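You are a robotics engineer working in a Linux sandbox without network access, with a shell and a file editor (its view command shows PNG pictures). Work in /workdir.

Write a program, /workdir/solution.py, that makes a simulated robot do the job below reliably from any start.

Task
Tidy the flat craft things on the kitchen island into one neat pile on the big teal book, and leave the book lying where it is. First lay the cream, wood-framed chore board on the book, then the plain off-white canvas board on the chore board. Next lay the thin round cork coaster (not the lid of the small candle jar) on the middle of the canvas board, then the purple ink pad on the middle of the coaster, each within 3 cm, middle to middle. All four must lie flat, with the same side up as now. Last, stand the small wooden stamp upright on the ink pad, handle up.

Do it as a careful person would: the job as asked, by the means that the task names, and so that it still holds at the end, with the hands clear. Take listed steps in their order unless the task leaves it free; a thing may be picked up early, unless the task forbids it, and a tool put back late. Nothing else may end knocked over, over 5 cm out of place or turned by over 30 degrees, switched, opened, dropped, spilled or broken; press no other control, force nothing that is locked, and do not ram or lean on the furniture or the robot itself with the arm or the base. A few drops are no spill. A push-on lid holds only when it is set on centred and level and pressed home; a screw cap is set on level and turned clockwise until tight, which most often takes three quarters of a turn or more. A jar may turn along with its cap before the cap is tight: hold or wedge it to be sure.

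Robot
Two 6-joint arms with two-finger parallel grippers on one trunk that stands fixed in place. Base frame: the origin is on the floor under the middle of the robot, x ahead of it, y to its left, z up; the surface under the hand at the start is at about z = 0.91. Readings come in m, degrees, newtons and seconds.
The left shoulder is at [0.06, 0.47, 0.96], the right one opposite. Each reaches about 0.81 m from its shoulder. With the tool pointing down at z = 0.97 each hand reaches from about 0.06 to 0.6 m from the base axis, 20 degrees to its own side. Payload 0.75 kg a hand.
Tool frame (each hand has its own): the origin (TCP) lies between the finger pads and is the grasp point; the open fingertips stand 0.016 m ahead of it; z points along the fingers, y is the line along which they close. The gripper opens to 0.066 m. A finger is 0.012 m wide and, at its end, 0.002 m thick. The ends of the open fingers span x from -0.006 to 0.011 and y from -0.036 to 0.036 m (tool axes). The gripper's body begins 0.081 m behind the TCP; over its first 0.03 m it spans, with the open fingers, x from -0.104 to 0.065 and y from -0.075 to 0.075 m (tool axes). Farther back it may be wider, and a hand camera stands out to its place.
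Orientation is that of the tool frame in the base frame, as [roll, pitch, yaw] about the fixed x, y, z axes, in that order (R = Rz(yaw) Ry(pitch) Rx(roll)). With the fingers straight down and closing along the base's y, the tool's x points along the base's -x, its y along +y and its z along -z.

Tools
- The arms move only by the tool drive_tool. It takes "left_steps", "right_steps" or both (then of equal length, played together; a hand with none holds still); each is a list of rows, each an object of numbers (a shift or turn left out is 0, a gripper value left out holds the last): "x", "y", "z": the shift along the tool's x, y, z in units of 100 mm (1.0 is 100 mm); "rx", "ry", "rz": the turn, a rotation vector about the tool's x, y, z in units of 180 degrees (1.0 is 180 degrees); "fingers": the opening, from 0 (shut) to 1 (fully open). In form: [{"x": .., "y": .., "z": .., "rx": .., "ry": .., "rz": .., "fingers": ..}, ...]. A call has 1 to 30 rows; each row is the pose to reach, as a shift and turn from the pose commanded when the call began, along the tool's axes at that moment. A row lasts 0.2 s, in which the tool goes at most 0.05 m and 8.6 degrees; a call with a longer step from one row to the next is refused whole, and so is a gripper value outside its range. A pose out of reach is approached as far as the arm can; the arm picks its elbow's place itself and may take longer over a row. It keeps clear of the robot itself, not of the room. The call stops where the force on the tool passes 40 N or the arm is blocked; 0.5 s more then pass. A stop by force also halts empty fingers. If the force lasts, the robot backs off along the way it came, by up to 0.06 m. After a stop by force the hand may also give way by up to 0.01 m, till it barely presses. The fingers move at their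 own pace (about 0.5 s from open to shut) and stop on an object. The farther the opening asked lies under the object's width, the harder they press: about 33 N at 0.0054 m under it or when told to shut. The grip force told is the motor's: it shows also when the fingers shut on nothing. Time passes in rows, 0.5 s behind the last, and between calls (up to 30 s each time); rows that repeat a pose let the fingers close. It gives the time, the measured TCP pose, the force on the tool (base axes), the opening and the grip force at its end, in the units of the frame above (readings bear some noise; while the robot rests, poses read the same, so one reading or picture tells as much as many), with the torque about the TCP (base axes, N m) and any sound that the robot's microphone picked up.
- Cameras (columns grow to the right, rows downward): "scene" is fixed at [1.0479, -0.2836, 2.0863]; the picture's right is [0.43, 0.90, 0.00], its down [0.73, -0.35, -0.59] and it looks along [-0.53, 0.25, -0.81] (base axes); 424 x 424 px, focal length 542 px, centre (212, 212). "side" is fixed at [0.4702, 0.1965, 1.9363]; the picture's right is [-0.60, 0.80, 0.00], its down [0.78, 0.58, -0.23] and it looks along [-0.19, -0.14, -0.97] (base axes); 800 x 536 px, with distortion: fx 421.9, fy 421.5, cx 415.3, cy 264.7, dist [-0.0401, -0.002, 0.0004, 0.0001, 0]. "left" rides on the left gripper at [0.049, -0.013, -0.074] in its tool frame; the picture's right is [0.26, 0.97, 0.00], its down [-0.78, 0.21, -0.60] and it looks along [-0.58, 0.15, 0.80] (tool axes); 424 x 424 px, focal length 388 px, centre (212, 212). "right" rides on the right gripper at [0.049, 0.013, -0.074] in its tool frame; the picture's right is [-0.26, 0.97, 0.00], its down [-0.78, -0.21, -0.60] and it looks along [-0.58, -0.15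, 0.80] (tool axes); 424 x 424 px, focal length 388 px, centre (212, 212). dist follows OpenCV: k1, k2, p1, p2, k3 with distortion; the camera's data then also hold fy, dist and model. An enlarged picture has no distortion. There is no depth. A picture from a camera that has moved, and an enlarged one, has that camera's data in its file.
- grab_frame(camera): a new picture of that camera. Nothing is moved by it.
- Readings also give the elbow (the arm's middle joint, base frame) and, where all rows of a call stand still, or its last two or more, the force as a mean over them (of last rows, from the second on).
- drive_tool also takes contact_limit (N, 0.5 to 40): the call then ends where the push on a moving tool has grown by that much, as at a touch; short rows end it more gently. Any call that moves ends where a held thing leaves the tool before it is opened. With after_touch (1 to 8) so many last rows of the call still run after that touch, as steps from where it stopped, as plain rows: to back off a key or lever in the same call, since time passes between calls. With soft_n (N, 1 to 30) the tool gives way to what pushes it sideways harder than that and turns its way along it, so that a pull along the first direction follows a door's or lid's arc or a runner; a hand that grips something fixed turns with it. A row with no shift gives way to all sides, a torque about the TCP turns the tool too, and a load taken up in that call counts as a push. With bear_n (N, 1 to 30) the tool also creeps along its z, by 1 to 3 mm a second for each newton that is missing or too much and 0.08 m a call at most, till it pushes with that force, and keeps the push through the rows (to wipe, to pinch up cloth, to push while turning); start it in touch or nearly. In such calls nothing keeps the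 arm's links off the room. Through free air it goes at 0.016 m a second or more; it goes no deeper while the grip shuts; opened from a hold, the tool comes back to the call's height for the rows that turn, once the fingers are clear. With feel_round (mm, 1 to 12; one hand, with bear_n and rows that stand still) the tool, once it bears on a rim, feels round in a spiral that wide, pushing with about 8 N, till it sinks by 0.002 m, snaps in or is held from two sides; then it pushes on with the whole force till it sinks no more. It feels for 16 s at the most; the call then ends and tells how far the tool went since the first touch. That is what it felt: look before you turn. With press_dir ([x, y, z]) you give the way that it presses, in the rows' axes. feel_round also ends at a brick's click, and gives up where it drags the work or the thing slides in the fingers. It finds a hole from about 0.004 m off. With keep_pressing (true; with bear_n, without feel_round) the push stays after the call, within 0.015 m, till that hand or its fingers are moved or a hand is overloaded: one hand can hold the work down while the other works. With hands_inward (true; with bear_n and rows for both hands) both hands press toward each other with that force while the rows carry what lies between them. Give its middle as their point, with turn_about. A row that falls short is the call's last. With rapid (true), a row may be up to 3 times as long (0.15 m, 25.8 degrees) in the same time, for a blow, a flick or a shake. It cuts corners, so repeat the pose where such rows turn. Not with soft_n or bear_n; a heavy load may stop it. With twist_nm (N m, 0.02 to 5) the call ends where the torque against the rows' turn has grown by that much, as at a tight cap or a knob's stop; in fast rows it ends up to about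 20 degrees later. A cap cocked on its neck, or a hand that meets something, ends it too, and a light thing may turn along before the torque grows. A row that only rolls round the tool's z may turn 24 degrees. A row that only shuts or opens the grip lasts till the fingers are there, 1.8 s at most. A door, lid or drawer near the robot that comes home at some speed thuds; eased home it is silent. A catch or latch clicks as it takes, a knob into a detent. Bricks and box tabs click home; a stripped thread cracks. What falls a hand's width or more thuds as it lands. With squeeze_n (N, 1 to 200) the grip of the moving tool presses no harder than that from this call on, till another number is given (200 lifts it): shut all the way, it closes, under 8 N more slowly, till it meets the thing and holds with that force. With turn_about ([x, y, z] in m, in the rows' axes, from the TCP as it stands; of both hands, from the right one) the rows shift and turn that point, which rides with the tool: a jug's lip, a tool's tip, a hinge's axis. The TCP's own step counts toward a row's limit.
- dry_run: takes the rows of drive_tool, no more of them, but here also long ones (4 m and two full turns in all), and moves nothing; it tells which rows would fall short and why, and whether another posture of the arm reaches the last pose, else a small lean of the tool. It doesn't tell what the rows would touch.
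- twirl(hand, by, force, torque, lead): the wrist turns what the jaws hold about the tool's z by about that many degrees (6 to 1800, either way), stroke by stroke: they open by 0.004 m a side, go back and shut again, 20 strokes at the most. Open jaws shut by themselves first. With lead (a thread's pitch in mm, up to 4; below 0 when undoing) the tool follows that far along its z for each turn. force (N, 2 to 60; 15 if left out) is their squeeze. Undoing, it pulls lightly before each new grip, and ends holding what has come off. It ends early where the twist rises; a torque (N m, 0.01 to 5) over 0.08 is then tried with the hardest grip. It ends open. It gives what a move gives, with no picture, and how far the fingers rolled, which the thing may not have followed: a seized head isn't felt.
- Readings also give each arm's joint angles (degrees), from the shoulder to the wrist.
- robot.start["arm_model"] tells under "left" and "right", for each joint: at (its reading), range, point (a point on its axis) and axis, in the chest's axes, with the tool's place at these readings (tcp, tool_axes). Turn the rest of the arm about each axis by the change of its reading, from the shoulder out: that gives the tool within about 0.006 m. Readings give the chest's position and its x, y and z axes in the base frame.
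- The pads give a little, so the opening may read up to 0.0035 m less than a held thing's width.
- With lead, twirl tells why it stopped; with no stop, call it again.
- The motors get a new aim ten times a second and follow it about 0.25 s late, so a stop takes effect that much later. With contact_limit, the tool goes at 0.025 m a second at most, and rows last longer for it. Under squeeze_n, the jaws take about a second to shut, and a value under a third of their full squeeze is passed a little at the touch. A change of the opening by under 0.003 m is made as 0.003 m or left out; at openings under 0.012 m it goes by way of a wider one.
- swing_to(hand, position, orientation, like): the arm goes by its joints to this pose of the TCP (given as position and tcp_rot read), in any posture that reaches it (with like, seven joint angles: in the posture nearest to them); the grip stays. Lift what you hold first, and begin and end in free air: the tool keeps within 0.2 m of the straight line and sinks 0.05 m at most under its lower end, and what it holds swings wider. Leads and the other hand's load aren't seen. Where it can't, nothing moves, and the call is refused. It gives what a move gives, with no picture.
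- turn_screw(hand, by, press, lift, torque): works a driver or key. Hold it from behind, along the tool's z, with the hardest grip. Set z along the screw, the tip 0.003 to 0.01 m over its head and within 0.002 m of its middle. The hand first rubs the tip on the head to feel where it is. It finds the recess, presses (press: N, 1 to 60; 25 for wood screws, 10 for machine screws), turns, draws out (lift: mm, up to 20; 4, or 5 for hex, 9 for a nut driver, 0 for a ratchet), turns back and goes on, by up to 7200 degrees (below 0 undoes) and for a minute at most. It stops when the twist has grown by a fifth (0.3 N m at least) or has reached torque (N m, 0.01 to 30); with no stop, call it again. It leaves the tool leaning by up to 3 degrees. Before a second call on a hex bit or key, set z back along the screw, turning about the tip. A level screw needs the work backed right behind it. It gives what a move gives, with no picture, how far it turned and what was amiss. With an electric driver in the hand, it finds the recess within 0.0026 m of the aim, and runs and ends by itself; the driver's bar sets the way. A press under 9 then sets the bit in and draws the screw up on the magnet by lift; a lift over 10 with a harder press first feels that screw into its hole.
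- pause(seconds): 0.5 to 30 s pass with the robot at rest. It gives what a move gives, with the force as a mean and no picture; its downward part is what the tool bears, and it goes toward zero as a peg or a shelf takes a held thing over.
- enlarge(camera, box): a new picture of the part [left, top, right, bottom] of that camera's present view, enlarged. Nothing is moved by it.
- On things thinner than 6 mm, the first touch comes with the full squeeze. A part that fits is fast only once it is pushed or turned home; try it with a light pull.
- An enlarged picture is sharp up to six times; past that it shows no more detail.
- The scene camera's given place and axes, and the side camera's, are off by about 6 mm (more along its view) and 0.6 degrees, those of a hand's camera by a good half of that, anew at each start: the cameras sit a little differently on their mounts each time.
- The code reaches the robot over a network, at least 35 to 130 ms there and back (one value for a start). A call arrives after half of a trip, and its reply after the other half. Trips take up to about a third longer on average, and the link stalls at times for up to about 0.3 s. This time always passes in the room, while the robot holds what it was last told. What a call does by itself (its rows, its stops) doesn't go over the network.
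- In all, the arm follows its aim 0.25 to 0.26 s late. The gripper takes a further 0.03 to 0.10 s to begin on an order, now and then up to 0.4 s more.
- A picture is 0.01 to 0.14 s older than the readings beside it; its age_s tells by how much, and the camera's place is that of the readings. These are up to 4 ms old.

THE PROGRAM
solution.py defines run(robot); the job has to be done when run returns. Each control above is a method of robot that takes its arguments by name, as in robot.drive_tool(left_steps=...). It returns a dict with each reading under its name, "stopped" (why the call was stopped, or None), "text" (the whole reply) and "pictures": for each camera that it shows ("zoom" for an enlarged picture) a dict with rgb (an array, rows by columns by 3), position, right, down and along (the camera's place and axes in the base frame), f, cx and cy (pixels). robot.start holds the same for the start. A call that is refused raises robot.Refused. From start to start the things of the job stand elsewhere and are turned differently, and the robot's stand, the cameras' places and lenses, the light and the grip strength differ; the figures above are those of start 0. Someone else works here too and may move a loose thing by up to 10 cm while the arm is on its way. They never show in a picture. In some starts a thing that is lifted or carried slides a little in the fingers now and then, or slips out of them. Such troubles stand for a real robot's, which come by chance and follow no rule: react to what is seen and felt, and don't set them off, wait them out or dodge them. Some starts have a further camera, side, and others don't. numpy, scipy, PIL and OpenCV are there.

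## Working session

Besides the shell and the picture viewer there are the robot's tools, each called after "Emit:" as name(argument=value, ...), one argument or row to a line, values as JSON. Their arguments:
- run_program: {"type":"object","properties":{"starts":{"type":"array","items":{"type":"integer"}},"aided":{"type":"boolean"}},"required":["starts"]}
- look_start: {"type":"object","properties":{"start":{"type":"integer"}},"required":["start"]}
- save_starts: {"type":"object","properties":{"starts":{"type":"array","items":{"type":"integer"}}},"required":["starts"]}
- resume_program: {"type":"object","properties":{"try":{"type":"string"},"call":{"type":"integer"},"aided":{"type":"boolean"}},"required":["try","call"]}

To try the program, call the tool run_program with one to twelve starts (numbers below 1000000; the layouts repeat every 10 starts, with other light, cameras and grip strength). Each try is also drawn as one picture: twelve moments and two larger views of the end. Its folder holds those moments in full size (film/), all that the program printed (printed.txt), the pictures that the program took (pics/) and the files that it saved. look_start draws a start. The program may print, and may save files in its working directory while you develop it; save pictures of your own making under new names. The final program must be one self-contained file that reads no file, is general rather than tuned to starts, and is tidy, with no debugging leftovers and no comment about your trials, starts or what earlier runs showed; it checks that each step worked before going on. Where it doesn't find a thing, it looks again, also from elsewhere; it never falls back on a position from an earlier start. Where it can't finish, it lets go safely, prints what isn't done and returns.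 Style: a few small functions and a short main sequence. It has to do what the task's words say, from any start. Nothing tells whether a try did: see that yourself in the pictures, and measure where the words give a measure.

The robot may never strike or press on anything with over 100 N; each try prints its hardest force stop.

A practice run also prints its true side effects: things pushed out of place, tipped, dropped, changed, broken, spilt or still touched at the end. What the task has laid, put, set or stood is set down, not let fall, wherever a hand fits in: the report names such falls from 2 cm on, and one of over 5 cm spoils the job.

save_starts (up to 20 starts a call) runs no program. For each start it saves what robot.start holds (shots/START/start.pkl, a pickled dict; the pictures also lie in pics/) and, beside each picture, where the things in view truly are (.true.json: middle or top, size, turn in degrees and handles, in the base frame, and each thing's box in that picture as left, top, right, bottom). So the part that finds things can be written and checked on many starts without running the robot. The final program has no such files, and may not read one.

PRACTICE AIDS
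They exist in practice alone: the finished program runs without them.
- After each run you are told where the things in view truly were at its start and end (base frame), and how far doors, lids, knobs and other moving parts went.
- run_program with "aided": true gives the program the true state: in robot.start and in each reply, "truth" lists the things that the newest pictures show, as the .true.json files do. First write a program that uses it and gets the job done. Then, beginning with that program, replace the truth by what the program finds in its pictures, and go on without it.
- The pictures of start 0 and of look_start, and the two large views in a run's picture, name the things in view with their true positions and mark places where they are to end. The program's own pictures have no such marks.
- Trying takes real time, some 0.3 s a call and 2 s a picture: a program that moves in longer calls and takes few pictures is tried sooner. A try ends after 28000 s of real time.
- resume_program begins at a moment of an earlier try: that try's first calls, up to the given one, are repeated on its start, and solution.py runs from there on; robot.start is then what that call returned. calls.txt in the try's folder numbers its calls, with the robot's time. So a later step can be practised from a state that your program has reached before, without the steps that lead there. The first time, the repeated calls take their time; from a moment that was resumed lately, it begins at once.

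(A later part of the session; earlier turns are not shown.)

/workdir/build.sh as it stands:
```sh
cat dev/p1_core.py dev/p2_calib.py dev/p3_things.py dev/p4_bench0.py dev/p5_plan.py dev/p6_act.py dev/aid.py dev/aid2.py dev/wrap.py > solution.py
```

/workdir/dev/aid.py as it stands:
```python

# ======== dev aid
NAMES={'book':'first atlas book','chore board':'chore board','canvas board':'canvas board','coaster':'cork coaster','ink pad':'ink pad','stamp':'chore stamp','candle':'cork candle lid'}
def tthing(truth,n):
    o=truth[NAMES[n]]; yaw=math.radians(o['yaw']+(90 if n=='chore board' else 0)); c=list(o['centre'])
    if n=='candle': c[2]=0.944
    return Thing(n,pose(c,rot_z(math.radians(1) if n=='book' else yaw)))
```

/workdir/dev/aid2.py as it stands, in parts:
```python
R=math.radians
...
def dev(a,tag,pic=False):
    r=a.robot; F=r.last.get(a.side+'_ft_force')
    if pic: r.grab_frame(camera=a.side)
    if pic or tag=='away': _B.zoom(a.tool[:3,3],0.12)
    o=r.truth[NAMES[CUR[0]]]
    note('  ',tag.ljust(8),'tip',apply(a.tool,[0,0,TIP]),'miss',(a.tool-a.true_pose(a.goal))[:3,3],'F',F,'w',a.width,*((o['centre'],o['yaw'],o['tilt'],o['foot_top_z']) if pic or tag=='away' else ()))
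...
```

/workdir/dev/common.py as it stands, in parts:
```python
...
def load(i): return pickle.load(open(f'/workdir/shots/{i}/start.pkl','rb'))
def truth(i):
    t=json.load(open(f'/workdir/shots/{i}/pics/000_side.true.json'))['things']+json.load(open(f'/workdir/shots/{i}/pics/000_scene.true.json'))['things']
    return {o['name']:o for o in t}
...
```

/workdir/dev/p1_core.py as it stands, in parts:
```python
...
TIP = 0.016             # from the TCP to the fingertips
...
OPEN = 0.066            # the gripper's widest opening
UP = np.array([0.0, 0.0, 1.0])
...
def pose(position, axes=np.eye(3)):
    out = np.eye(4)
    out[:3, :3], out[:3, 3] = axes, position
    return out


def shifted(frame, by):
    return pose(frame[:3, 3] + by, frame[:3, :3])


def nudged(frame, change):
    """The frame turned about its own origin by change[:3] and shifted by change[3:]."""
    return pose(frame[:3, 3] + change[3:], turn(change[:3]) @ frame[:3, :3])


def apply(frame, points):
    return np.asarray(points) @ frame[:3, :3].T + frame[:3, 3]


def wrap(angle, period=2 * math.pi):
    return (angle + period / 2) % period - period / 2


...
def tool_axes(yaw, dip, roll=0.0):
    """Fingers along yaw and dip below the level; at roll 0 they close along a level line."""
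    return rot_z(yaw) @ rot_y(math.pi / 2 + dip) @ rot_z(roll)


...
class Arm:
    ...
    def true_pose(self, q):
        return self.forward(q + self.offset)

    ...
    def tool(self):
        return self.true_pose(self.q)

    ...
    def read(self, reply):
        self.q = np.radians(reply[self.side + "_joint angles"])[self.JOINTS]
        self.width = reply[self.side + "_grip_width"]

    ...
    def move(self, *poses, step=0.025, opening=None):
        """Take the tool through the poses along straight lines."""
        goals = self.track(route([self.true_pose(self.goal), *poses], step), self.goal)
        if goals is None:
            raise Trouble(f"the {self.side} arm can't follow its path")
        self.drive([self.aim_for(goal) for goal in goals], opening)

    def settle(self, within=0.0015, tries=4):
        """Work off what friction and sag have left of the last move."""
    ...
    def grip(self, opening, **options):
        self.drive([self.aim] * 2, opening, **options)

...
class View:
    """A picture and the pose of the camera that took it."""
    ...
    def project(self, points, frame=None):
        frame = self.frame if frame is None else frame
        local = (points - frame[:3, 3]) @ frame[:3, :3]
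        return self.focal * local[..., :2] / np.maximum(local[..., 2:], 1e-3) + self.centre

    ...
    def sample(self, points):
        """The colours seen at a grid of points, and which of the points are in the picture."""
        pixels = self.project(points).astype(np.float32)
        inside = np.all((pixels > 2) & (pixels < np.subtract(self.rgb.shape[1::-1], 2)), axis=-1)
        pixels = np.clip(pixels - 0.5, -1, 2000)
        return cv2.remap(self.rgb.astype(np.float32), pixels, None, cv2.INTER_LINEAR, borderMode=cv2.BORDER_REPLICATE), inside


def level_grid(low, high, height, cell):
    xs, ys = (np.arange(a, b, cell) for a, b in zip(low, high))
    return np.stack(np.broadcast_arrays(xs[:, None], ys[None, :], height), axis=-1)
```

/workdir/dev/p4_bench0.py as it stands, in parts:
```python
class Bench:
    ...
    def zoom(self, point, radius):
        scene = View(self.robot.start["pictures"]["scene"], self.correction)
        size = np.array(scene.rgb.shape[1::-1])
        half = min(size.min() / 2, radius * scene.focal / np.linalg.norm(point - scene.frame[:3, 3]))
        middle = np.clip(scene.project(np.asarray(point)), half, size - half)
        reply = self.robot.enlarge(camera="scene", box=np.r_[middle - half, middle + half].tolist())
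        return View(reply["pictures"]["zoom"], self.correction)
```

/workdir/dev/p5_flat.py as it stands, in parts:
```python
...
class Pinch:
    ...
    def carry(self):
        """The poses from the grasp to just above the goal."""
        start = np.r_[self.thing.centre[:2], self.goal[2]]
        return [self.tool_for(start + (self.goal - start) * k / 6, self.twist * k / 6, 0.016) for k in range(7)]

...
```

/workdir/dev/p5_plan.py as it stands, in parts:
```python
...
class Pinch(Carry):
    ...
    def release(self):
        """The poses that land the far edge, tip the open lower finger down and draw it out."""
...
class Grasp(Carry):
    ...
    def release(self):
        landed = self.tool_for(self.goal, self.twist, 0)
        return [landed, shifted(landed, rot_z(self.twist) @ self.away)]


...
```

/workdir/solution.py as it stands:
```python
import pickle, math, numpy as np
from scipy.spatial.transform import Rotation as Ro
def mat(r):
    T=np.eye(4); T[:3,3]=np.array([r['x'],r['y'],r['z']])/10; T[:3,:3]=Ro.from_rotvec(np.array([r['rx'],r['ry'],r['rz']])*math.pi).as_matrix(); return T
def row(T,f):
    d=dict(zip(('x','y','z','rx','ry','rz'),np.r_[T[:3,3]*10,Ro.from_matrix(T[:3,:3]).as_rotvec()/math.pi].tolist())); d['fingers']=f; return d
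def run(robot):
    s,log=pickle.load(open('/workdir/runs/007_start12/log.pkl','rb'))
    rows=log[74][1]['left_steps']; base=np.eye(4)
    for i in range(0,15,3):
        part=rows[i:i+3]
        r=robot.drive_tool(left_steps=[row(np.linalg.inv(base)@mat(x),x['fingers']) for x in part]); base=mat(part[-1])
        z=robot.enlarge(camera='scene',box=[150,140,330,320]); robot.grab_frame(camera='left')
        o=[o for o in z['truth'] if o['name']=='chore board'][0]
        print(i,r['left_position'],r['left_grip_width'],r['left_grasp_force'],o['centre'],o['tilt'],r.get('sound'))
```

Emit:
resume_program(
  try="007_start12",
  call=74,
  aided=true,
)

```text
start 12: the program ran to its end; ended at 92 s after 15 calls; force stops 0; side effects: none; picture: runs/008_start12/film.png
truly, at the start (base frame, m): chore board middle [0.364, 0.285, 0.913], turned 3.0 degrees; first atlas book middle [0.415, 0.08, 0.924], turned -179.0 degrees; canvas board middle [0.342, -0.104, 0.912], turned -4.0 degrees; cork coaster middle [0.384, -0.301, 0.913], turned 79.0 degrees; ink pad middle [0.613, 0.3, 0.916], turned 93.0 degrees; chore stamp middle [0.609, 0.207, 0.939], turned 14.0 degrees; cork candle lid middle [0.58, -0.265, 0.968], turned 90.0 degrees; cedar candle middle [0.58, -0.265, 0.935], turned 115.0 degrees
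truly, at the end (base frame, m): chore board middle [0.427, 0.032, 0.941], turned -100.0 degrees; first atlas book middle [0.415, 0.08, 0.924], turned 96.0 degrees; canvas board middle [0.342, -0.104, 0.912], turned -4.0 degrees; cork coaster middle [0.384, -0.301, 0.913], turned 79.0 degrees; ink pad middle [0.613, 0.3, 0.916], turned 93.0 degrees; chore stamp middle [0.609, 0.207, 0.939], turned 14.0 degrees; cork candle lid middle [0.58, -0.265, 0.968], turned 90.0 degrees; cedar candle middle [0.58, -0.265, 0.935], turned 115.0 degrees; rainbow painting middle [0.824, 0.064, 0.91], its own corners [[0.87, -0.106, 0.91], [0.977, 0.152, 0.91], [0.778, 0.234, 0.91], [0.671, -0.024, 0.911]], 100% lying open; hobnail glass middle [0.45, -0.59, 0.804], turned 90.0 degrees
0 [0.406, 0.1318, 0.9795] 0.0254 0.3 [0.417, 0.076, 0.957] 13 None
3 [0.4064, 0.1275, 0.979] 0.0358 0.3 [0.417, 0.075, 0.955] 12 None
6 [0.4056, 0.1228, 0.9795] 0.0458 0.3 [0.417, 0.074, 0.955] 11 None
9 [0.4056, 0.1191, 0.9791] 0.0556 0.3 [0.426, 0.035, 0.941] 0 None
12 [0.4071, 0.1149, 0.979] 0.0659 0.0 [0.427, 0.032, 0.941] 0 None
```

```bash
cd /workdir; ls runs/008_start12/pics | grep png | tr '\n' ' '; cat dev/sheet.py; python3 dev/sheet.py /tmp/s.png 5 330 $(ls runs/008_start12/pics/*zoom.png | tail -5) $(ls runs/008_start12/pics/*left.png | tail -5)
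```

```text
090_zoom.png 091_left.png 093_zoom.png 094_left.png 096_zoom.png 097_left.png 100_zoom.png 101_left.png 103_zoom.png 104_left.png import sys, glob
from PIL import Image, ImageDraw
out=sys.argv[1]; cols=int(sys.argv[2]); sz=int(sys.argv[3]); fs=sys.argv[4:]
W=Image.new('RGB',(sz*cols,sz*((len(fs)+cols-1)//cols)))
for i,f in enumerate(fs):
    im=Image.open(f).convert('RGB'); im.thumbnail((sz,sz)); im=im.point(lambda v:255*(v/255)**0.8)
    ImageDraw.Draw(im).text((3,3),f.split('/')[-1][:-4],fill=(255,255,0)); W.paste(im,(sz*(i%cols),sz*(i//cols)))
W.save(out)
```

View /tmp/s.png

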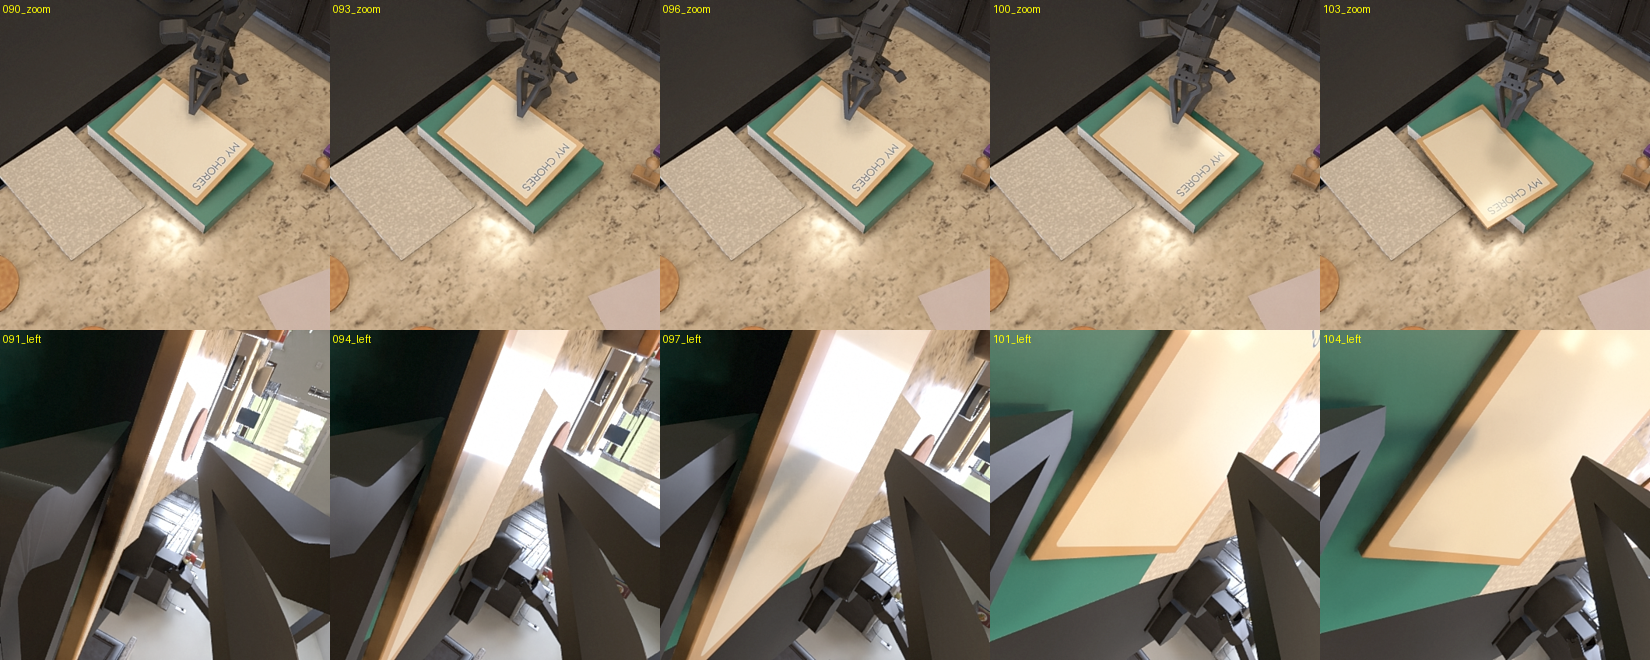

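```bash
cd /workdir; cat > dev/wrap.py <<'E'

# ======== dev wrapper
import pickle as _pk, traceback as _tb, time as _time, os as _os
class _Stop(BaseException): pass
class _Rec:
    def __init__(s,robot):
        s._r=robot; s.start=robot.start; s.Refused=robot.Refused; s.log=[]; s.truth={}; s.old=[]; s.opts={}
        if robot.start.get('time_s',0)>0 or 'arm_model' not in robot.start:
            d,n,*o=open('/workdir/dev/replay.txt').read().split()
            s.start,old=_pk.load(open(f'/workdir/runs/{d}/log.pkl','rb')); s.old=old[:int(n)]; s.opts=dict(x.split('=') for x in o)
        s._t(s.start)
    def _t(s,r):
        for o in r.get('truth',[]) or []: s.truth[o['name']]=o
    def __getattr__(s,name):
        f=getattr(s._r,name)
        def g(**k):
            if len(s.log)<len(s.old):
                n,_,r=s.old[len(s.log)]
                assert n==name,('replay differs',len(s.log),n,name)
                if 'refused' in r: s.log.append((name,k,r)); raise s.Refused(r['refused'])
            else:
                try: r=f(**k)
                except s.Refused as e: s.log.append((name,k,{'refused':str(e)})); note('REFUSED',name,str(e)[:200]); raise
            s._t(r)
            if 'time_s' in r: s.last=r
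            if r.get('sound'): note('SOUND',r['sound'])
            s.log.append((name,k,{a:b for a,b in r.items() if a!='text'})); return r
        return g
_LINES=[]
def note(*a):
    _LINES.append(f'[{len(_REC.log)}] '+' '.join(str(np.round(x,4).tolist()) if isinstance(x,(np.ndarray,float)) else str(x) for x in a))
    if _REC.opts.get('until') and len(_REC.log)>len(_REC.old) and _REC.opts['until']==a[0]: raise _Stop
_print=print
def print(*a): note('PRINT',*a); _print(*[str(x)[:150] for x in a])
_run=run
def run(robot):
    global _REC
    _REC=_Rec(robot); t=_time.time()
    try: _run(_REC)
    except _Stop: pass
    except Exception: note(_tb.format_exc()); _print(_tb.format_exc()[-300:])
    note('real',round(_time.time()-t),'cpu',round(_time.process_time()))
    open('notes.txt','w').write('\n'.join(_LINES)+'\n')
    if _REC.old: _print('\n'.join(l[:200] for l in _LINES if int(l[1:l.index(']')])>len(_REC.old))[-2500:])
    _pk.dump((_REC.start,_REC.log),open('log.pkl','wb'))
E
sh build.sh; echo "007_start12 74 until=STATE" > dev/replay.txt
```

```text
(no output)
```

Emit:
resume_program(
  try="007_start12",
  call=74,
  aided=true,
)

```text
start 12: the program ran to its end; ended at 103 s after 11 calls; force stops 0; side effects: none; picture: runs/009_start12/film.png
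truly, at the start (base frame, m): chore board middle [0.364, 0.285, 0.913], turned 3.0 degrees; first atlas book middle [0.415, 0.08, 0.924], turned -179.0 degrees; canvas board middle [0.342, -0.104, 0.912], turned -4.0 degrees; cork coaster middle [0.384, -0.301, 0.913], turned 79.0 degrees; ink pad middle [0.613, 0.3, 0.916], turned 93.0 degrees; chore stamp middle [0.609, 0.207, 0.939], turned 14.0 degrees; cork candle lid middle [0.58, -0.265, 0.968], turned 90.0 degrees; cedar candle middle [0.58, -0.265, 0.935], turned 115.0 degrees
truly, at the end (base frame, m): chore board middle [0.434, -0.088, 0.93], turned -162.0 degrees; first atlas book middle [0.415, 0.081, 0.924], turned 95.0 degrees; canvas board middle [0.342, -0.104, 0.912], turned -4.0 degrees; cork coaster middle [0.384, -0.301, 0.913], turned 79.0 degrees; ink pad middle [0.613, 0.3, 0.916], turned 93.0 degrees; chore stamp middle [0.609, 0.207, 0.939], turned 14.0 degrees; hobnail glass middle [0.45, -0.59, 0.804], turned 90.0 degrees
[77]    away     tip [0.4081, 0.1059, 0.9602] miss [0.0009, 0.0001, 0.0001] F [-10.4, 7.8, -2.3] w 0.066 [0.434, -0.088, 0.93] -162.0 7 [0.912, 0.948]
[79]    away     tip [0.3926, 0.1462, 0.9587] miss [-0.0003, -0.0005, -0.0014] F [11.9, -10.4, -0.1] w 0.066 [0.434, -0.088, 0.93] -162.0 7 [0.912, 0.948]
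[81]    away     tip [0.3908, 0.1555, 0.9918] miss [0.001, -0.0006, 0.0017] F [1.4, -1.2, -8.6] w 0.066 [0.434, -0.088, 0.93] -162.0 7 [0.912, 0.948]
[85] STATE chore board [0.019, -0.169, -0.011] -73
[85] real 44 cpu 5
```

```bash
cd /workdir; cat > dev/exp5.py <<'E'

def set_down(bench, carry):
    arm = carry.arm
    landed, *away = carry.release()
    arm.move(shifted(landed, 0.005 * UP), step=0.008)
    arm.settle()
    arm.move(landed, step=0.006)
    arm.settle(tries=1)
    dev(arm, 'landed', True)
    arm.grip(carry.loose)
    up=np.sign(landed[2,1]); T=arm.true_pose(arm.goal)
    def show(tag):
        bench.zoom(arm.tool[:3,3],0.12); arm.robot.grab_frame(camera=arm.side); o=arm.robot.truth['chore board']
        note(tag,'lowtip',apply(arm.tool,[0,-up*arm.width/2,TIP]),arm.width,o['centre'],o['yaw'],o['tilt'],o['foot_top_z'])
    show('open')
    arm.robot.pause(seconds=6); show('waited')
    T=shifted(T,T[:3,1]*up*(OPEN-carry.loose)/2)
    arm.move(T,step=0.004,opening=(carry.loose+0.004,OPEN)); show('spread')
    loc=np.array([0,-up*OPEN/2,TIP-0.032]); piv=apply(T,loc)
    for dip in (20,26,32,38,44,50,55):
        ax=tool_axes(carry.yaw+carry.twist,R(dip),carry.roll)
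        p=piv.copy(); p[2]=min(piv[2],0.938+0.005+0.032*math.sin(R(dip))+0.012*(55-dip)/35)
        arm.move(pose(p-ax@loc,ax),step=0.012); show(str(dip))
    note('STATE')
E
cat dev/p1_core.py dev/p2_calib.py dev/p3_things.py dev/p4_bench0.py dev/p5_plan.py dev/p6_act.py dev/aid.py dev/aid2.py dev/exp5.py dev/wrap.py > solution.py
```

```text
(no output)
```

Emit:
resume_program(
  try="007_start12",
  call=74,
  aided=true,
)

```text
start 12: the program ran to its end; ended at 109 s after 29 calls; force stops 0; side effects: none; picture: runs/010_start12/film.png
truly, at the start (base frame, m): chore board middle [0.364, 0.285, 0.913], turned 3.0 degrees; first atlas book middle [0.415, 0.08, 0.924], turned -179.0 degrees; canvas board middle [0.342, -0.104, 0.912], turned -4.0 degrees; cork coaster middle [0.384, -0.301, 0.913], turned 79.0 degrees; ink pad middle [0.613, 0.3, 0.916], turned 93.0 degrees; chore stamp middle [0.609, 0.207, 0.939], turned 14.0 degrees; cork candle lid middle [0.58, -0.265, 0.968], turned 90.0 degrees; cedar candle middle [0.58, -0.265, 0.935], turned 115.0 degrees
truly, at the end (base frame, m): chore board middle [0.422, 0.048, 0.941], turned -93.0 degrees; first atlas book middle [0.415, 0.08, 0.924], turned 95.0 degrees; canvas board middle [0.342, -0.104, 0.912], turned -4.0 degrees; cork coaster middle [0.384, -0.301, 0.913], turned 79.0 degrees; ink pad middle [0.613, 0.3, 0.916], turned 93.0 degrees; chore stamp middle [0.609, 0.207, 0.939], turned 14.0 degrees; cork candle lid middle [0.58, -0.265, 0.968], turned 90.0 degrees; cedar candle middle [0.58, -0.265, 0.935], turned 115.0 degrees; rainbow painting middle [0.824, 0.064, 0.91], its own corners [[0.87, -0.106, 0.91], [0.977, 0.152, 0.91], [0.778, 0.234,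 0.91], [0.671, -0.024, 0.911]], 100% lying open; hobnail glass middle [0.45, -0.59, 0.804], turned 90.0 degrees
[76] open lowtip [0.4025, 0.1195, 0.9676] 0.0133 [0.415, 0.079, 0.96] -89.0 16 [0.938, 0.981]
[79] waited lowtip [0.4025, 0.1195, 0.9676] 0.0133 [0.415, 0.079, 0.96] -89.0 16 [0.938, 0.981]
[82] spread lowtip [0.4038, 0.1173, 0.9685] 0.0658 [0.417, 0.076, 0.96] -90.0 16 [0.938, 0.981]
[85] 20 lowtip [0.4039, 0.1184, 0.9568] 0.0658 [0.417, 0.076, 0.954] -89.0 11 [0.938, 0.97]
[88] 26 lowtip [0.4027, 0.1192, 0.9533] 0.0658 [0.417, 0.075, 0.954] -89.0 11 [0.938, 0.97]
[91] 32 lowtip [0.4028, 0.1213, 0.9514] 0.0658 [0.417, 0.075, 0.955] -89.0 11 [0.938, 0.971]
[94] 38 lowtip [0.4006, 0.1222, 0.9512] 0.0658 [0.417, 0.073, 0.955] -89.0 12 [0.938, 0.972]
[97] 44 lowtip [0.4006, 0.1247, 0.9492] 0.0658 [0.417, 0.072, 0.954] -88.0 11 [0.938, 0.97]
[100] 50 lowtip [0.3995, 0.1272, 0.9459] 0.0658 [0.422, 0.048, 0.941] -93.0 0 [0.938, 0.944]
[103] 55 lowtip [0.3989, 0.1298, 0.9452] 0.0658 [0.422, 0.048, 0.941] -93.0 0 [0.938, 0.944]
[103] STATE
[103] real 65 cpu 5
```

```bash
cd /workdir; cat > /tmp/a.py <<'E'
import re,glob,math,numpy as np
for f in sorted(glob.glob('/workdir/runs/00[67]_*/notes.txt')):
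    L=open(f).read().split('\n'); name=None
    for i,l in enumerate(L):
        if 'STATE' in l: name=l.split()[2]
        if 'CARRY' in l: c=eval(l[l.index('[',3):]); side=l.split()[2]
        if ' landed ' in l and name in('chore','canvas','coaster'):
            h=np.array([math.cos(math.radians(c[0]+c[1])),math.sin(math.radians(c[0]+c[1]))]); out=[]
            for m in [l]+[x for x in L[i+1:i+5] if ' away ' in x]:
                v=re.findall(r'\[([^\]]*)\]',m); p=np.array(eval(v[4])); t=m.split(']')[-2].split()[:2]
                if m is l: p0=p
                out.append(f'{(p-p0)[:2]@h*1000:5.0f}/{np.cross(h,(p-p0)[:2])*1000:4.0f} y{t[0]:>6} t{t[1]:>2}')
            print(f.split('/')[-2][:11].ljust(11),name.ljust(7),side[0],str(c).ljust(22),' | '.join(out))
E
python3 /tmp/a.py 2>/dev/null
```

```text
006_start1  chore   l [20.0, -43.0, 14.0]        0/   0 y  91.0 t14 |    13/   9 y  87.0 t 1 |    14/   9 y  87.0 t 0 |    14/   9 y  87.0 t 0
006_start1  canvas  r [0.0, 0.0, 8.0]            0/   0 y-179.0 t 7 |     5/   0 y-179.0 t 6 |     4/   0 y-179.0 t 0 |     4/   0 y-179.0 t 0
006_start3  chore   l [-10.0, 17.0, 8.0]         0/   0 y  91.0 t 8 |     8/  -1 y  92.0 t 3 |    10/  -1 y  92.0 t 0 |    10/  -1 y  92.0 t 0
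006_start3  canvas  r [0.0, 3.0, 8.0]            0/   0 y   1.0 t 8 |     4/  -0 y   2.0 t 7 |     0/   0 y   2.0 t 0 |     0/   0 y   2.0 t 0
006_start3  coaster r [0.0, 15.0, 26.0]          0/   0 y-113.0 t26 |     2/  -1 y-115.0 t10 |    -1/  -1 y-116.0 t 0 |    -1/  -1 y-116.0 t 0
006_start6  chore   l [20.0, 20.0, 14.0]         0/   0 y  91.0 t14 |    10/  -1 y  91.0 t11 |    20/   2 y  89.0 t 0 |    20/   2 y  89.0 t 0
006_start6  canvas  l [0.0, 0.0, 8.0]            0/   0 y-179.0 t 8 |     9/  -1 y-179.0 t 6 |     8/   0 y-179.0 t 0 |     8/   0 y-179.0 t 0
006_start9  chore   l [0.0, 16.0, 8.0]           0/   0 y -90.0 t 8 |     9/  -2 y -89.0 t 4 |     9/  -2 y -89.0 t 0 |     9/  -2 y -89.0 t 0
006_start9  canvas  r [0.0, 91.0, 14.0]          0/  -0 y-178.0 t14 |     5/  -0 y-178.0 t10 |   -27/  -3 y-178.0 t 4 |   -40/  -1 y-178.0 t16
007_start10 chore   l [10.0, 4.0, 8.0]           0/   0 y  91.0 t 8 |    14/  -2 y  93.0 t 4 |    16/  -4 y  93.0 t 0 |    16/  -4 y  93.0 t 0
007_start10 canvas  r [-10.0, 20.0, 8.0]         0/   0 y-179.0 t 8 |     9/  -1 y-179.0 t 5 |     8/  -1 y-178.0 t 0 |     8/  -1 y-178.0 t 0
007_start10 coaster r [0.0, 15.0, 26.0]          0/   0 y -67.0 t26 |     4/  -0 y -66.0 t 9 |   -17/  -1 y -67.0 t 0 |   -17/  -1 y -67.0 t 0
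007_start11 chore   l [30.0, -40.0, 8.0]         0/   0 y  90.0 t 8 |    17/   2 y  89.0 t 4 |    18/   3 y  88.0 t 0 |    18/   3 y  88.0 t 0
007_start11 canvas  r [0.0, 0.0, 8.0]            0/   0 y-179.0 t 8 |     7/   0 y-179.0 t 6 |     5/   0 y-179.0 t 0 |     5/   0 y-179.0 t 0
007_start11 coaster r [0.0, 0.0, 26.0]           0/   0 y -39.0 t25 |     3/   0 y -37.0 t 8 |   -22/   1 y -36.0 t 0 |   -22/   1 y -36.0 t 0
007_start12 chore   l [20.0, -91.0, 14.0]        0/   0 y -89.0 t14 |   255/ -64 y -84.0 t 0 |   255/ -64 y -84.0 t 0 |   255/ -64 y -84.0 t 0
007_start12 chore   r [10.0, -5.0, 14.0]         0/   0 y -89.0 t12 |     9/  -1 y -88.0 t 2 |    12/  -2 y -87.0 t 0 |    12/  -2 y -87.0 t 0
007_start14 chore   l [30.0, -64.0, 14.0]        0/   0 y  90.0 t13 |     3/   1 y  90.0 t 3 |     4/   0 y  90.0 t 0 |     4/   0 y  90.0 t 0
007_start14 canvas  l [-10.0, -25.0, 8.0]        0/   0 y-179.0 t 8 |     5/  -0 y 180.0 t 6 |     1/  -0 y 180.0 t 0 |     1/  -0 y 180.0 t 0
007_start15 chore   l [40.0, -72.0, 14.0]        0/   0 y  90.0 t14 |     1/   1 y  91.0 t 5 |   -37/   2 y  91.0 t 3 |   -35/   1 y  92.0 t 0
007_start15 canvas  r [0.0, 8.0, 8.0]            0/   0 y   0.0 t 8 |     4/  -1 y   1.0 t 4 |    -9/  -2 y   1.0 t 0 |    -9/  -2 y   1.0 t 0
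007_start15 coaster r [0.0, 15.0, 20.0]          0/   0 y   4.0 t20 |     6/  -1 y   5.0 t 8 |   -22/  -0 y   5.0 t 0 |   -22/  -0 y   5.0 t 0
007_start16 chore   l [30.0, 13.0, 14.0]         0/   0 y  92.0 t14 |    15/   7 y  86.0 t 0 |    15/   7 y  86.0 t 0 |    15/   7 y  86.0 t 0
007_start16 canvas  l [0.0, 0.0, 8.0]            0/   0 y-179.0 t 8 |    13/   0 y-179.0 t 6 |    12/   0 y-179.0 t 0 |    12/   0 y-179.0 t 0
007_start16 coaster l [0.0, 0.0, 26.0]           0/   0 y -90.0 t26 |     5/  -1 y -89.0 t11 |     3/   0 y -90.0 t 0 |     3/   0 y -90.0 t 0
007_start17 chore   l [10.0, -38.0, 14.0]        0/   0 y  90.0 t14 |     7/  -1 y  90.0 t 7 |    16/   5 y  87.0 t 0 |    16/   5 y  87.0 t 0
007_start17 canvas  r [0.0, 13.0, 8.0]           0/   0 y-179.0 t 8 |    12/  -2 y-179.0 t 7 |    12/  -4 y-177.0 t 0 |    12/  -4 y-177.0 t 0
007_start17 coaster r [0.0, 75.0, 14.0]          0/   0 y 170.0 t14 |     8/   0 y 172.0 t 9 |    -1/  -0 y 172.0 t 0 |    -1/  -0 y 172.0 t 0
007_start18 chore   l [30.0, -60.0, 14.0]        0/   0 y -90.0 t13 |     4/   0 y -89.0 t 3 |     5/   1 y -89.0 t 0 |     5/   1 y -89.0 t 0
007_start18 canvas  r [0.0, 3.0, 8.0]            0/   0 y-178.0 t 8 |     4/  -0 y-178.0 t 4 |     2/  -1 y-178.0 t 0 |     2/  -1 y-178.0 t 0
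007_start18 coaster r [0.0, 15.0, 26.0]          0/   0 y 108.0 t26 |    -1/  -1 y 110.0 t 9 |    -2/  -0 y 111.0 t 0 |    -2/  -0 y 111.0 t 0
```

```bash
cd /workdir
cat > dev/lib.py <<'E'
import os,re,glob,pickle
_P=[p for p in os.environ.get('PARTS','p1_core p2_calib p3_things aid').split()]
exec('\n'.join(open(f'/workdir/dev/{p}.py').read() for p in _P))
def scene_corr(d):
    l=[x for x in open(d+'/notes.txt') if '] scene ' in x][0]; a,b=[eval(x) for x in re.findall(r'\[[^\]]*,[^\]]*\]',l)]
    return nudged(np.eye(4),np.r_[np.radians(a),b])
def frames(d,cam='zoom'):
    s,log=pickle.load(open(d+'/log.pkl','rb')); T={o['name']:o for o in s.get('truth',[])}
    for i,(n,k,r) in enumerate(log):
        for o in r.get('truth') or []: T[o['name']]=o
        if cam in (r.get('pictures') or {}): yield i,r['pictures'][cam],dict(T),{o['name'] for o in r.get('truth') or []}
E
cat > /tmp/a.py <<'E'
exec(open('/workdir/dev/lib.py').read())
np.set_printoptions(precision=2,suppress=True,linewidth=200)
for d in sorted(glob.glob('/workdir/runs/00[67]_*')):
    C=scene_corr(d); F=list(frames(d)); V=[View(f[1],C) for f in F[:3]]; T=F[2][2]
    def feat(c): l=np.log(c+3); return np.stack([l.mean(-1),l[...,0]-l[...,1],l[...,2]-l[...,1]],-1)
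    bx=T['first atlas book']['centre']
    g=level_grid((bx[0]+.15,bx[1]-.2),(bx[0]+.2,bx[1]+.05),TOP,0.002); 
    G=[]
    for v in V:
        c,ok=v.sample(g)
        if ok.mean()>.5: G.append(np.median(feat(c[ok]),0))
    out=[]
    for n in ('book','chore board','canvas board','coaster','ink pad','candle'):
        t=tthing(T,n); P=apply(t.frame,np.concatenate([t.rim()[0]*(k,k,1) for k in np.linspace(.1,.7,8)]))[None]
        v=min(V,key=lambda v:np.linalg.norm(v.project(t.centre)-212)); c,ok=v.sample(P)
        out.append(str(np.median(feat(c[ok]),0)-G[0]))
    print(d[-7:],V[0].rgb.shape[0],np.array(G)[:,0],G[0][1:],*out)
E
python3 /tmp/a.py
```

```text
_start1 424 [4.91 4.84] [ 0.19 -0.25] [-0.49 -0.9   0.08] [ 0.27 -0.06  0.05] [ 0.17 -0.06  0.1 ] [-0.17  0.22 -0.24] [-0.97  0.24  0.78] [-0.15  0.27 -0.21]
_start3 424 [5.05 5.05 5.01] [ 0.17 -0.26] [-0.54 -0.91  0.07] [ 0.21 -0.07  0.05] [ 0.18 -0.06  0.11] [-0.25  0.24 -0.32] [-0.66  0.05  0.43] [-0.25  0.31 -0.36]
_start6 424 [4.84 4.85 4.79] [ 0.16 -0.24] [-0.53 -0.96  0.08] [ 0.22 -0.06  0.06] [ 0.19 -0.07  0.11] [-0.2   0.24 -0.31] [-0.93  0.2   0.74] [-0.2   0.3  -0.32]
_start9 424 [5.05 4.97] [ 0.25 -0.31] [-0.5  -0.91  0.07] [ 0.26 -0.08  0.05] [ 0.19 -0.07  0.11] [-0.23  0.23 -0.33] [-0.91  0.14  0.6 ] [-0.24  0.3  -0.36]
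start10 424 [5.07 5.09] [ 0.17 -0.25] [-0.51 -0.66  0.05] [ 0.11 -0.04  0.02] [ 0.04 -0.04  0.08] [-0.36  0.26 -0.33] [-1.02  0.16  0.58] [-0.34  0.32 -0.35]
start11 424 [5.01] [ 0.2  -0.26] [-0.44 -0.62  0.06] [ 0.15 -0.04  0.03] [ 0.05 -0.05  0.08] [-0.33  0.26 -0.34] [-1.14  0.21  0.67] [-0.34  0.32 -0.36]
start12 424 [5.05 4.94] [ 0.18 -0.27] [-0.43 -0.65  0.06] [ 0.16 -0.04  0.03] [ 0.08 -0.05  0.1 ] [-0.32  0.25 -0.32] [-1.05  0.15  0.59] [-0.31  0.31 -0.34]
start14 424 [5.26 5.05] [ 0.18 -0.26] [-0.55 -0.75  0.04] [ 0.1  -0.04  0.01] [-0.   -0.04  0.07] [-0.41  0.26 -0.35] [-1.06  0.13  0.51] [-0.4   0.32 -0.38]
start15 424 [5.09 5.  ] [ 0.24 -0.24] [-0.5  -0.74  0.06] [ 0.16 -0.05  0.04] [ 0.09 -0.05  0.09] [-0.32  0.25 -0.32] [-1.05  0.18  0.64] [-0.31  0.32 -0.35]
start16 424 [5.01 4.83] [ 0.17 -0.26] [-0.51 -0.88  0.07] [ 0.17 -0.07  0.05] [ 0.12 -0.07  0.11] [-0.28  0.23 -0.32] [-0.76  0.03  0.41] [-0.28  0.29 -0.33]
start17 424 [5.14 5.12] [ 0.17 -0.22] [-0.56 -0.94  0.08] [ 0.2  -0.07  0.06] [ 0.19 -0.07  0.12] [-0.23  0.23 -0.31] [-0.73  0.07  0.49] [-0.23  0.3  -0.35]
start18 424 [5.31 5.19 5.17] [ 0.12 -0.17] [-0.69 -0.64 -0.01] [-0.06  0.   -0.03] [-0.17  0.    0.03] [-0.56  0.3  -0.39] [-1.27  0.19  0.51] [-0.57  0.37 -0.42]
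```

```bash
cd /workdir; cat > /tmp/a.py <<'E'
exec(open('/workdir/dev/lib.py').read())
rows=[]
for d in ('007_start18','007_start14','006_start1'):
    d='/workdir/runs/'+d
    C=scene_corr(d); F=list(frames(d)); V=[View(f[1],C) for f in F[:3]]
    g=level_grid((0.2,-0.48),(0.8,0.52),TOP,0.0018); im=np.zeros(g.shape,np.float32)
    for v in V[::-1]:
        c,ok=v.sample(g); im[ok]=c[ok]
    l=np.log(cv2.GaussianBlur(im,(0,0),1)+3); br=l[...,2]-l[...,0]; br-=np.median(br)
    L=l.mean(-1); L-=np.median(L)
    gray=lambda a:np.repeat(np.clip(a,0,255)[...,None],3,-1)
    rows.append(np.hstack([im,gray(128+br*500),gray(128+L*300)]))
cv2.imwrite('/tmp/s.png',np.vstack(rows)[...,::-1])
E
python3 /tmp/a.py
```

```text
[ WARN:0@0.572] global loadsave.cpp:1063 imwrite_ Unsupported depth image for selected encoder is fallbacked to CV_8U.
```

View /tmp/s.png

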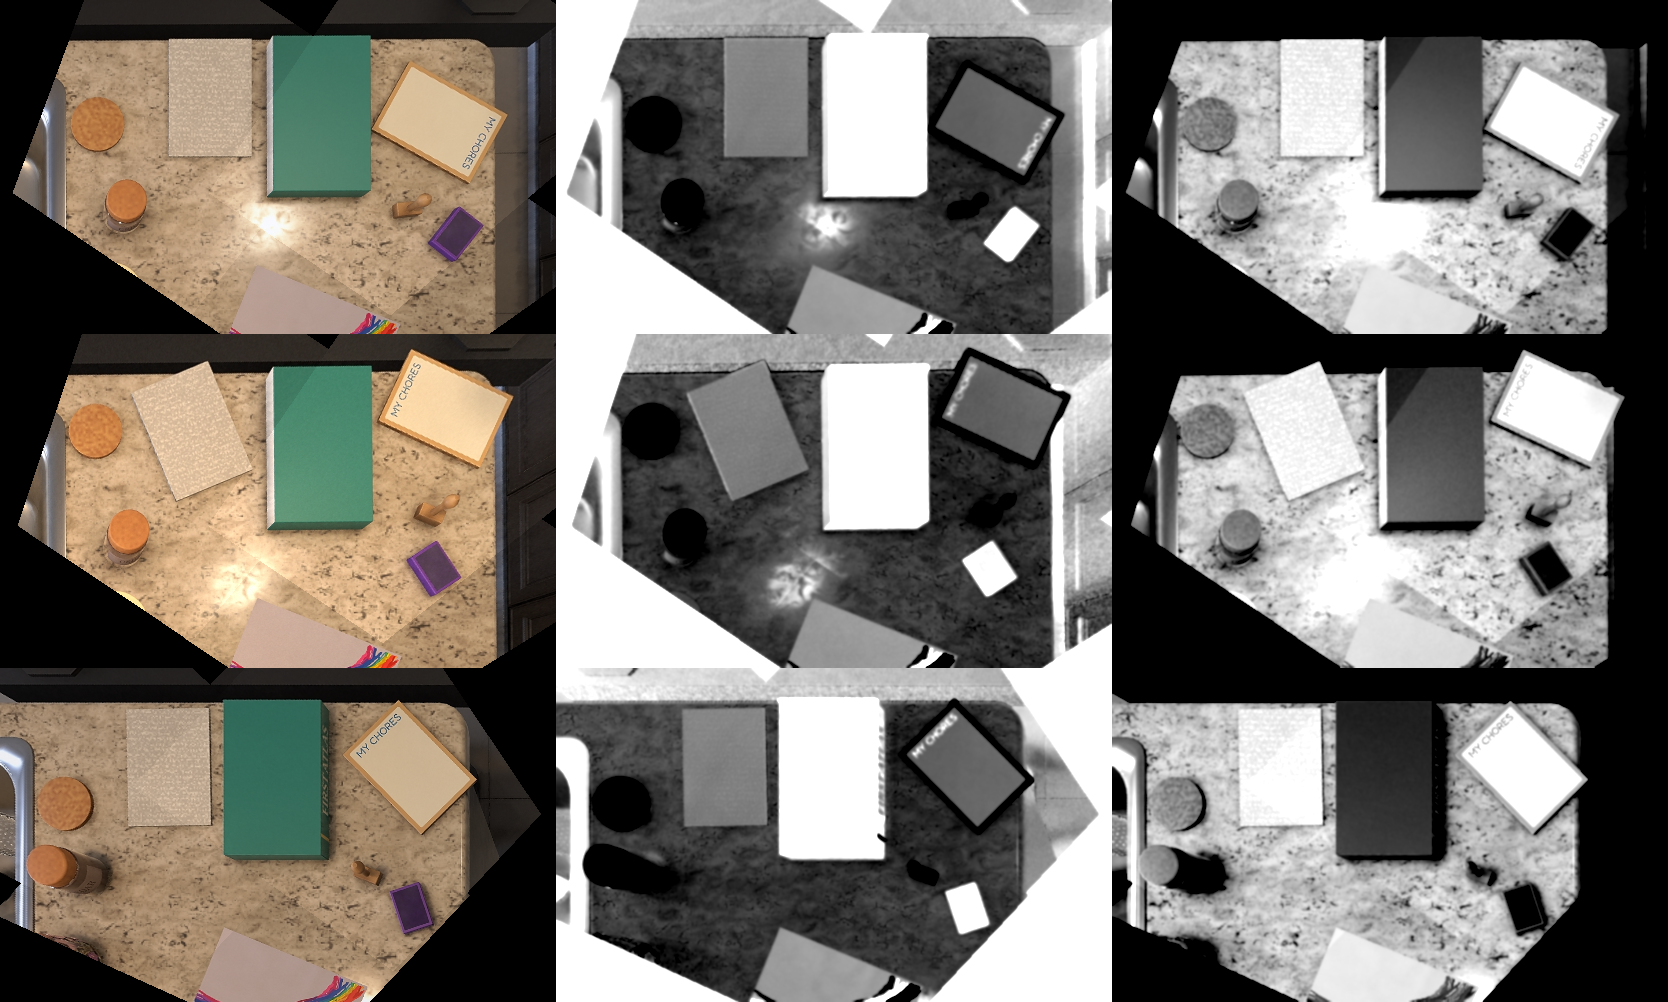

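```bash
cd /workdir; cat > /tmp/a.py <<'E'
exec(open('/workdir/dev/lib.py').read())
ims=[]
for side in ('left','right'):
  row=[]
  for d in ('007_start18','007_start14','006_start1','007_start15'):
    d='/workdir/runs/'+d
    s,log=pickle.load(open(d+'/log.pkl','rb'))
    i,p,_,_=next(frames(d,side)); r=log[i-1][2]; v=View(p)
    T=pose(r[side+'_position'],Rotation.from_euler('xyz',r[side+'_tcp_rot'],degrees=True).as_matrix())
    im=p['rgb'].copy()
    for P in itertools.product((-.006,.011),(-.036,-.033,.033,.036),(.016,)):
        u=v.project(apply(T,P)); cv2.circle(im,tuple(np.int32(u)),1,(255,0,0),-1)
    row.append((255*(im/255)**.7).astype(np.uint8))
  ims.append(np.hstack(row))
cv2.imwrite('/tmp/s.png',np.vstack(ims)[...,::-1])
E
python3 /tmp/a.py
```

```text
(no output)
```

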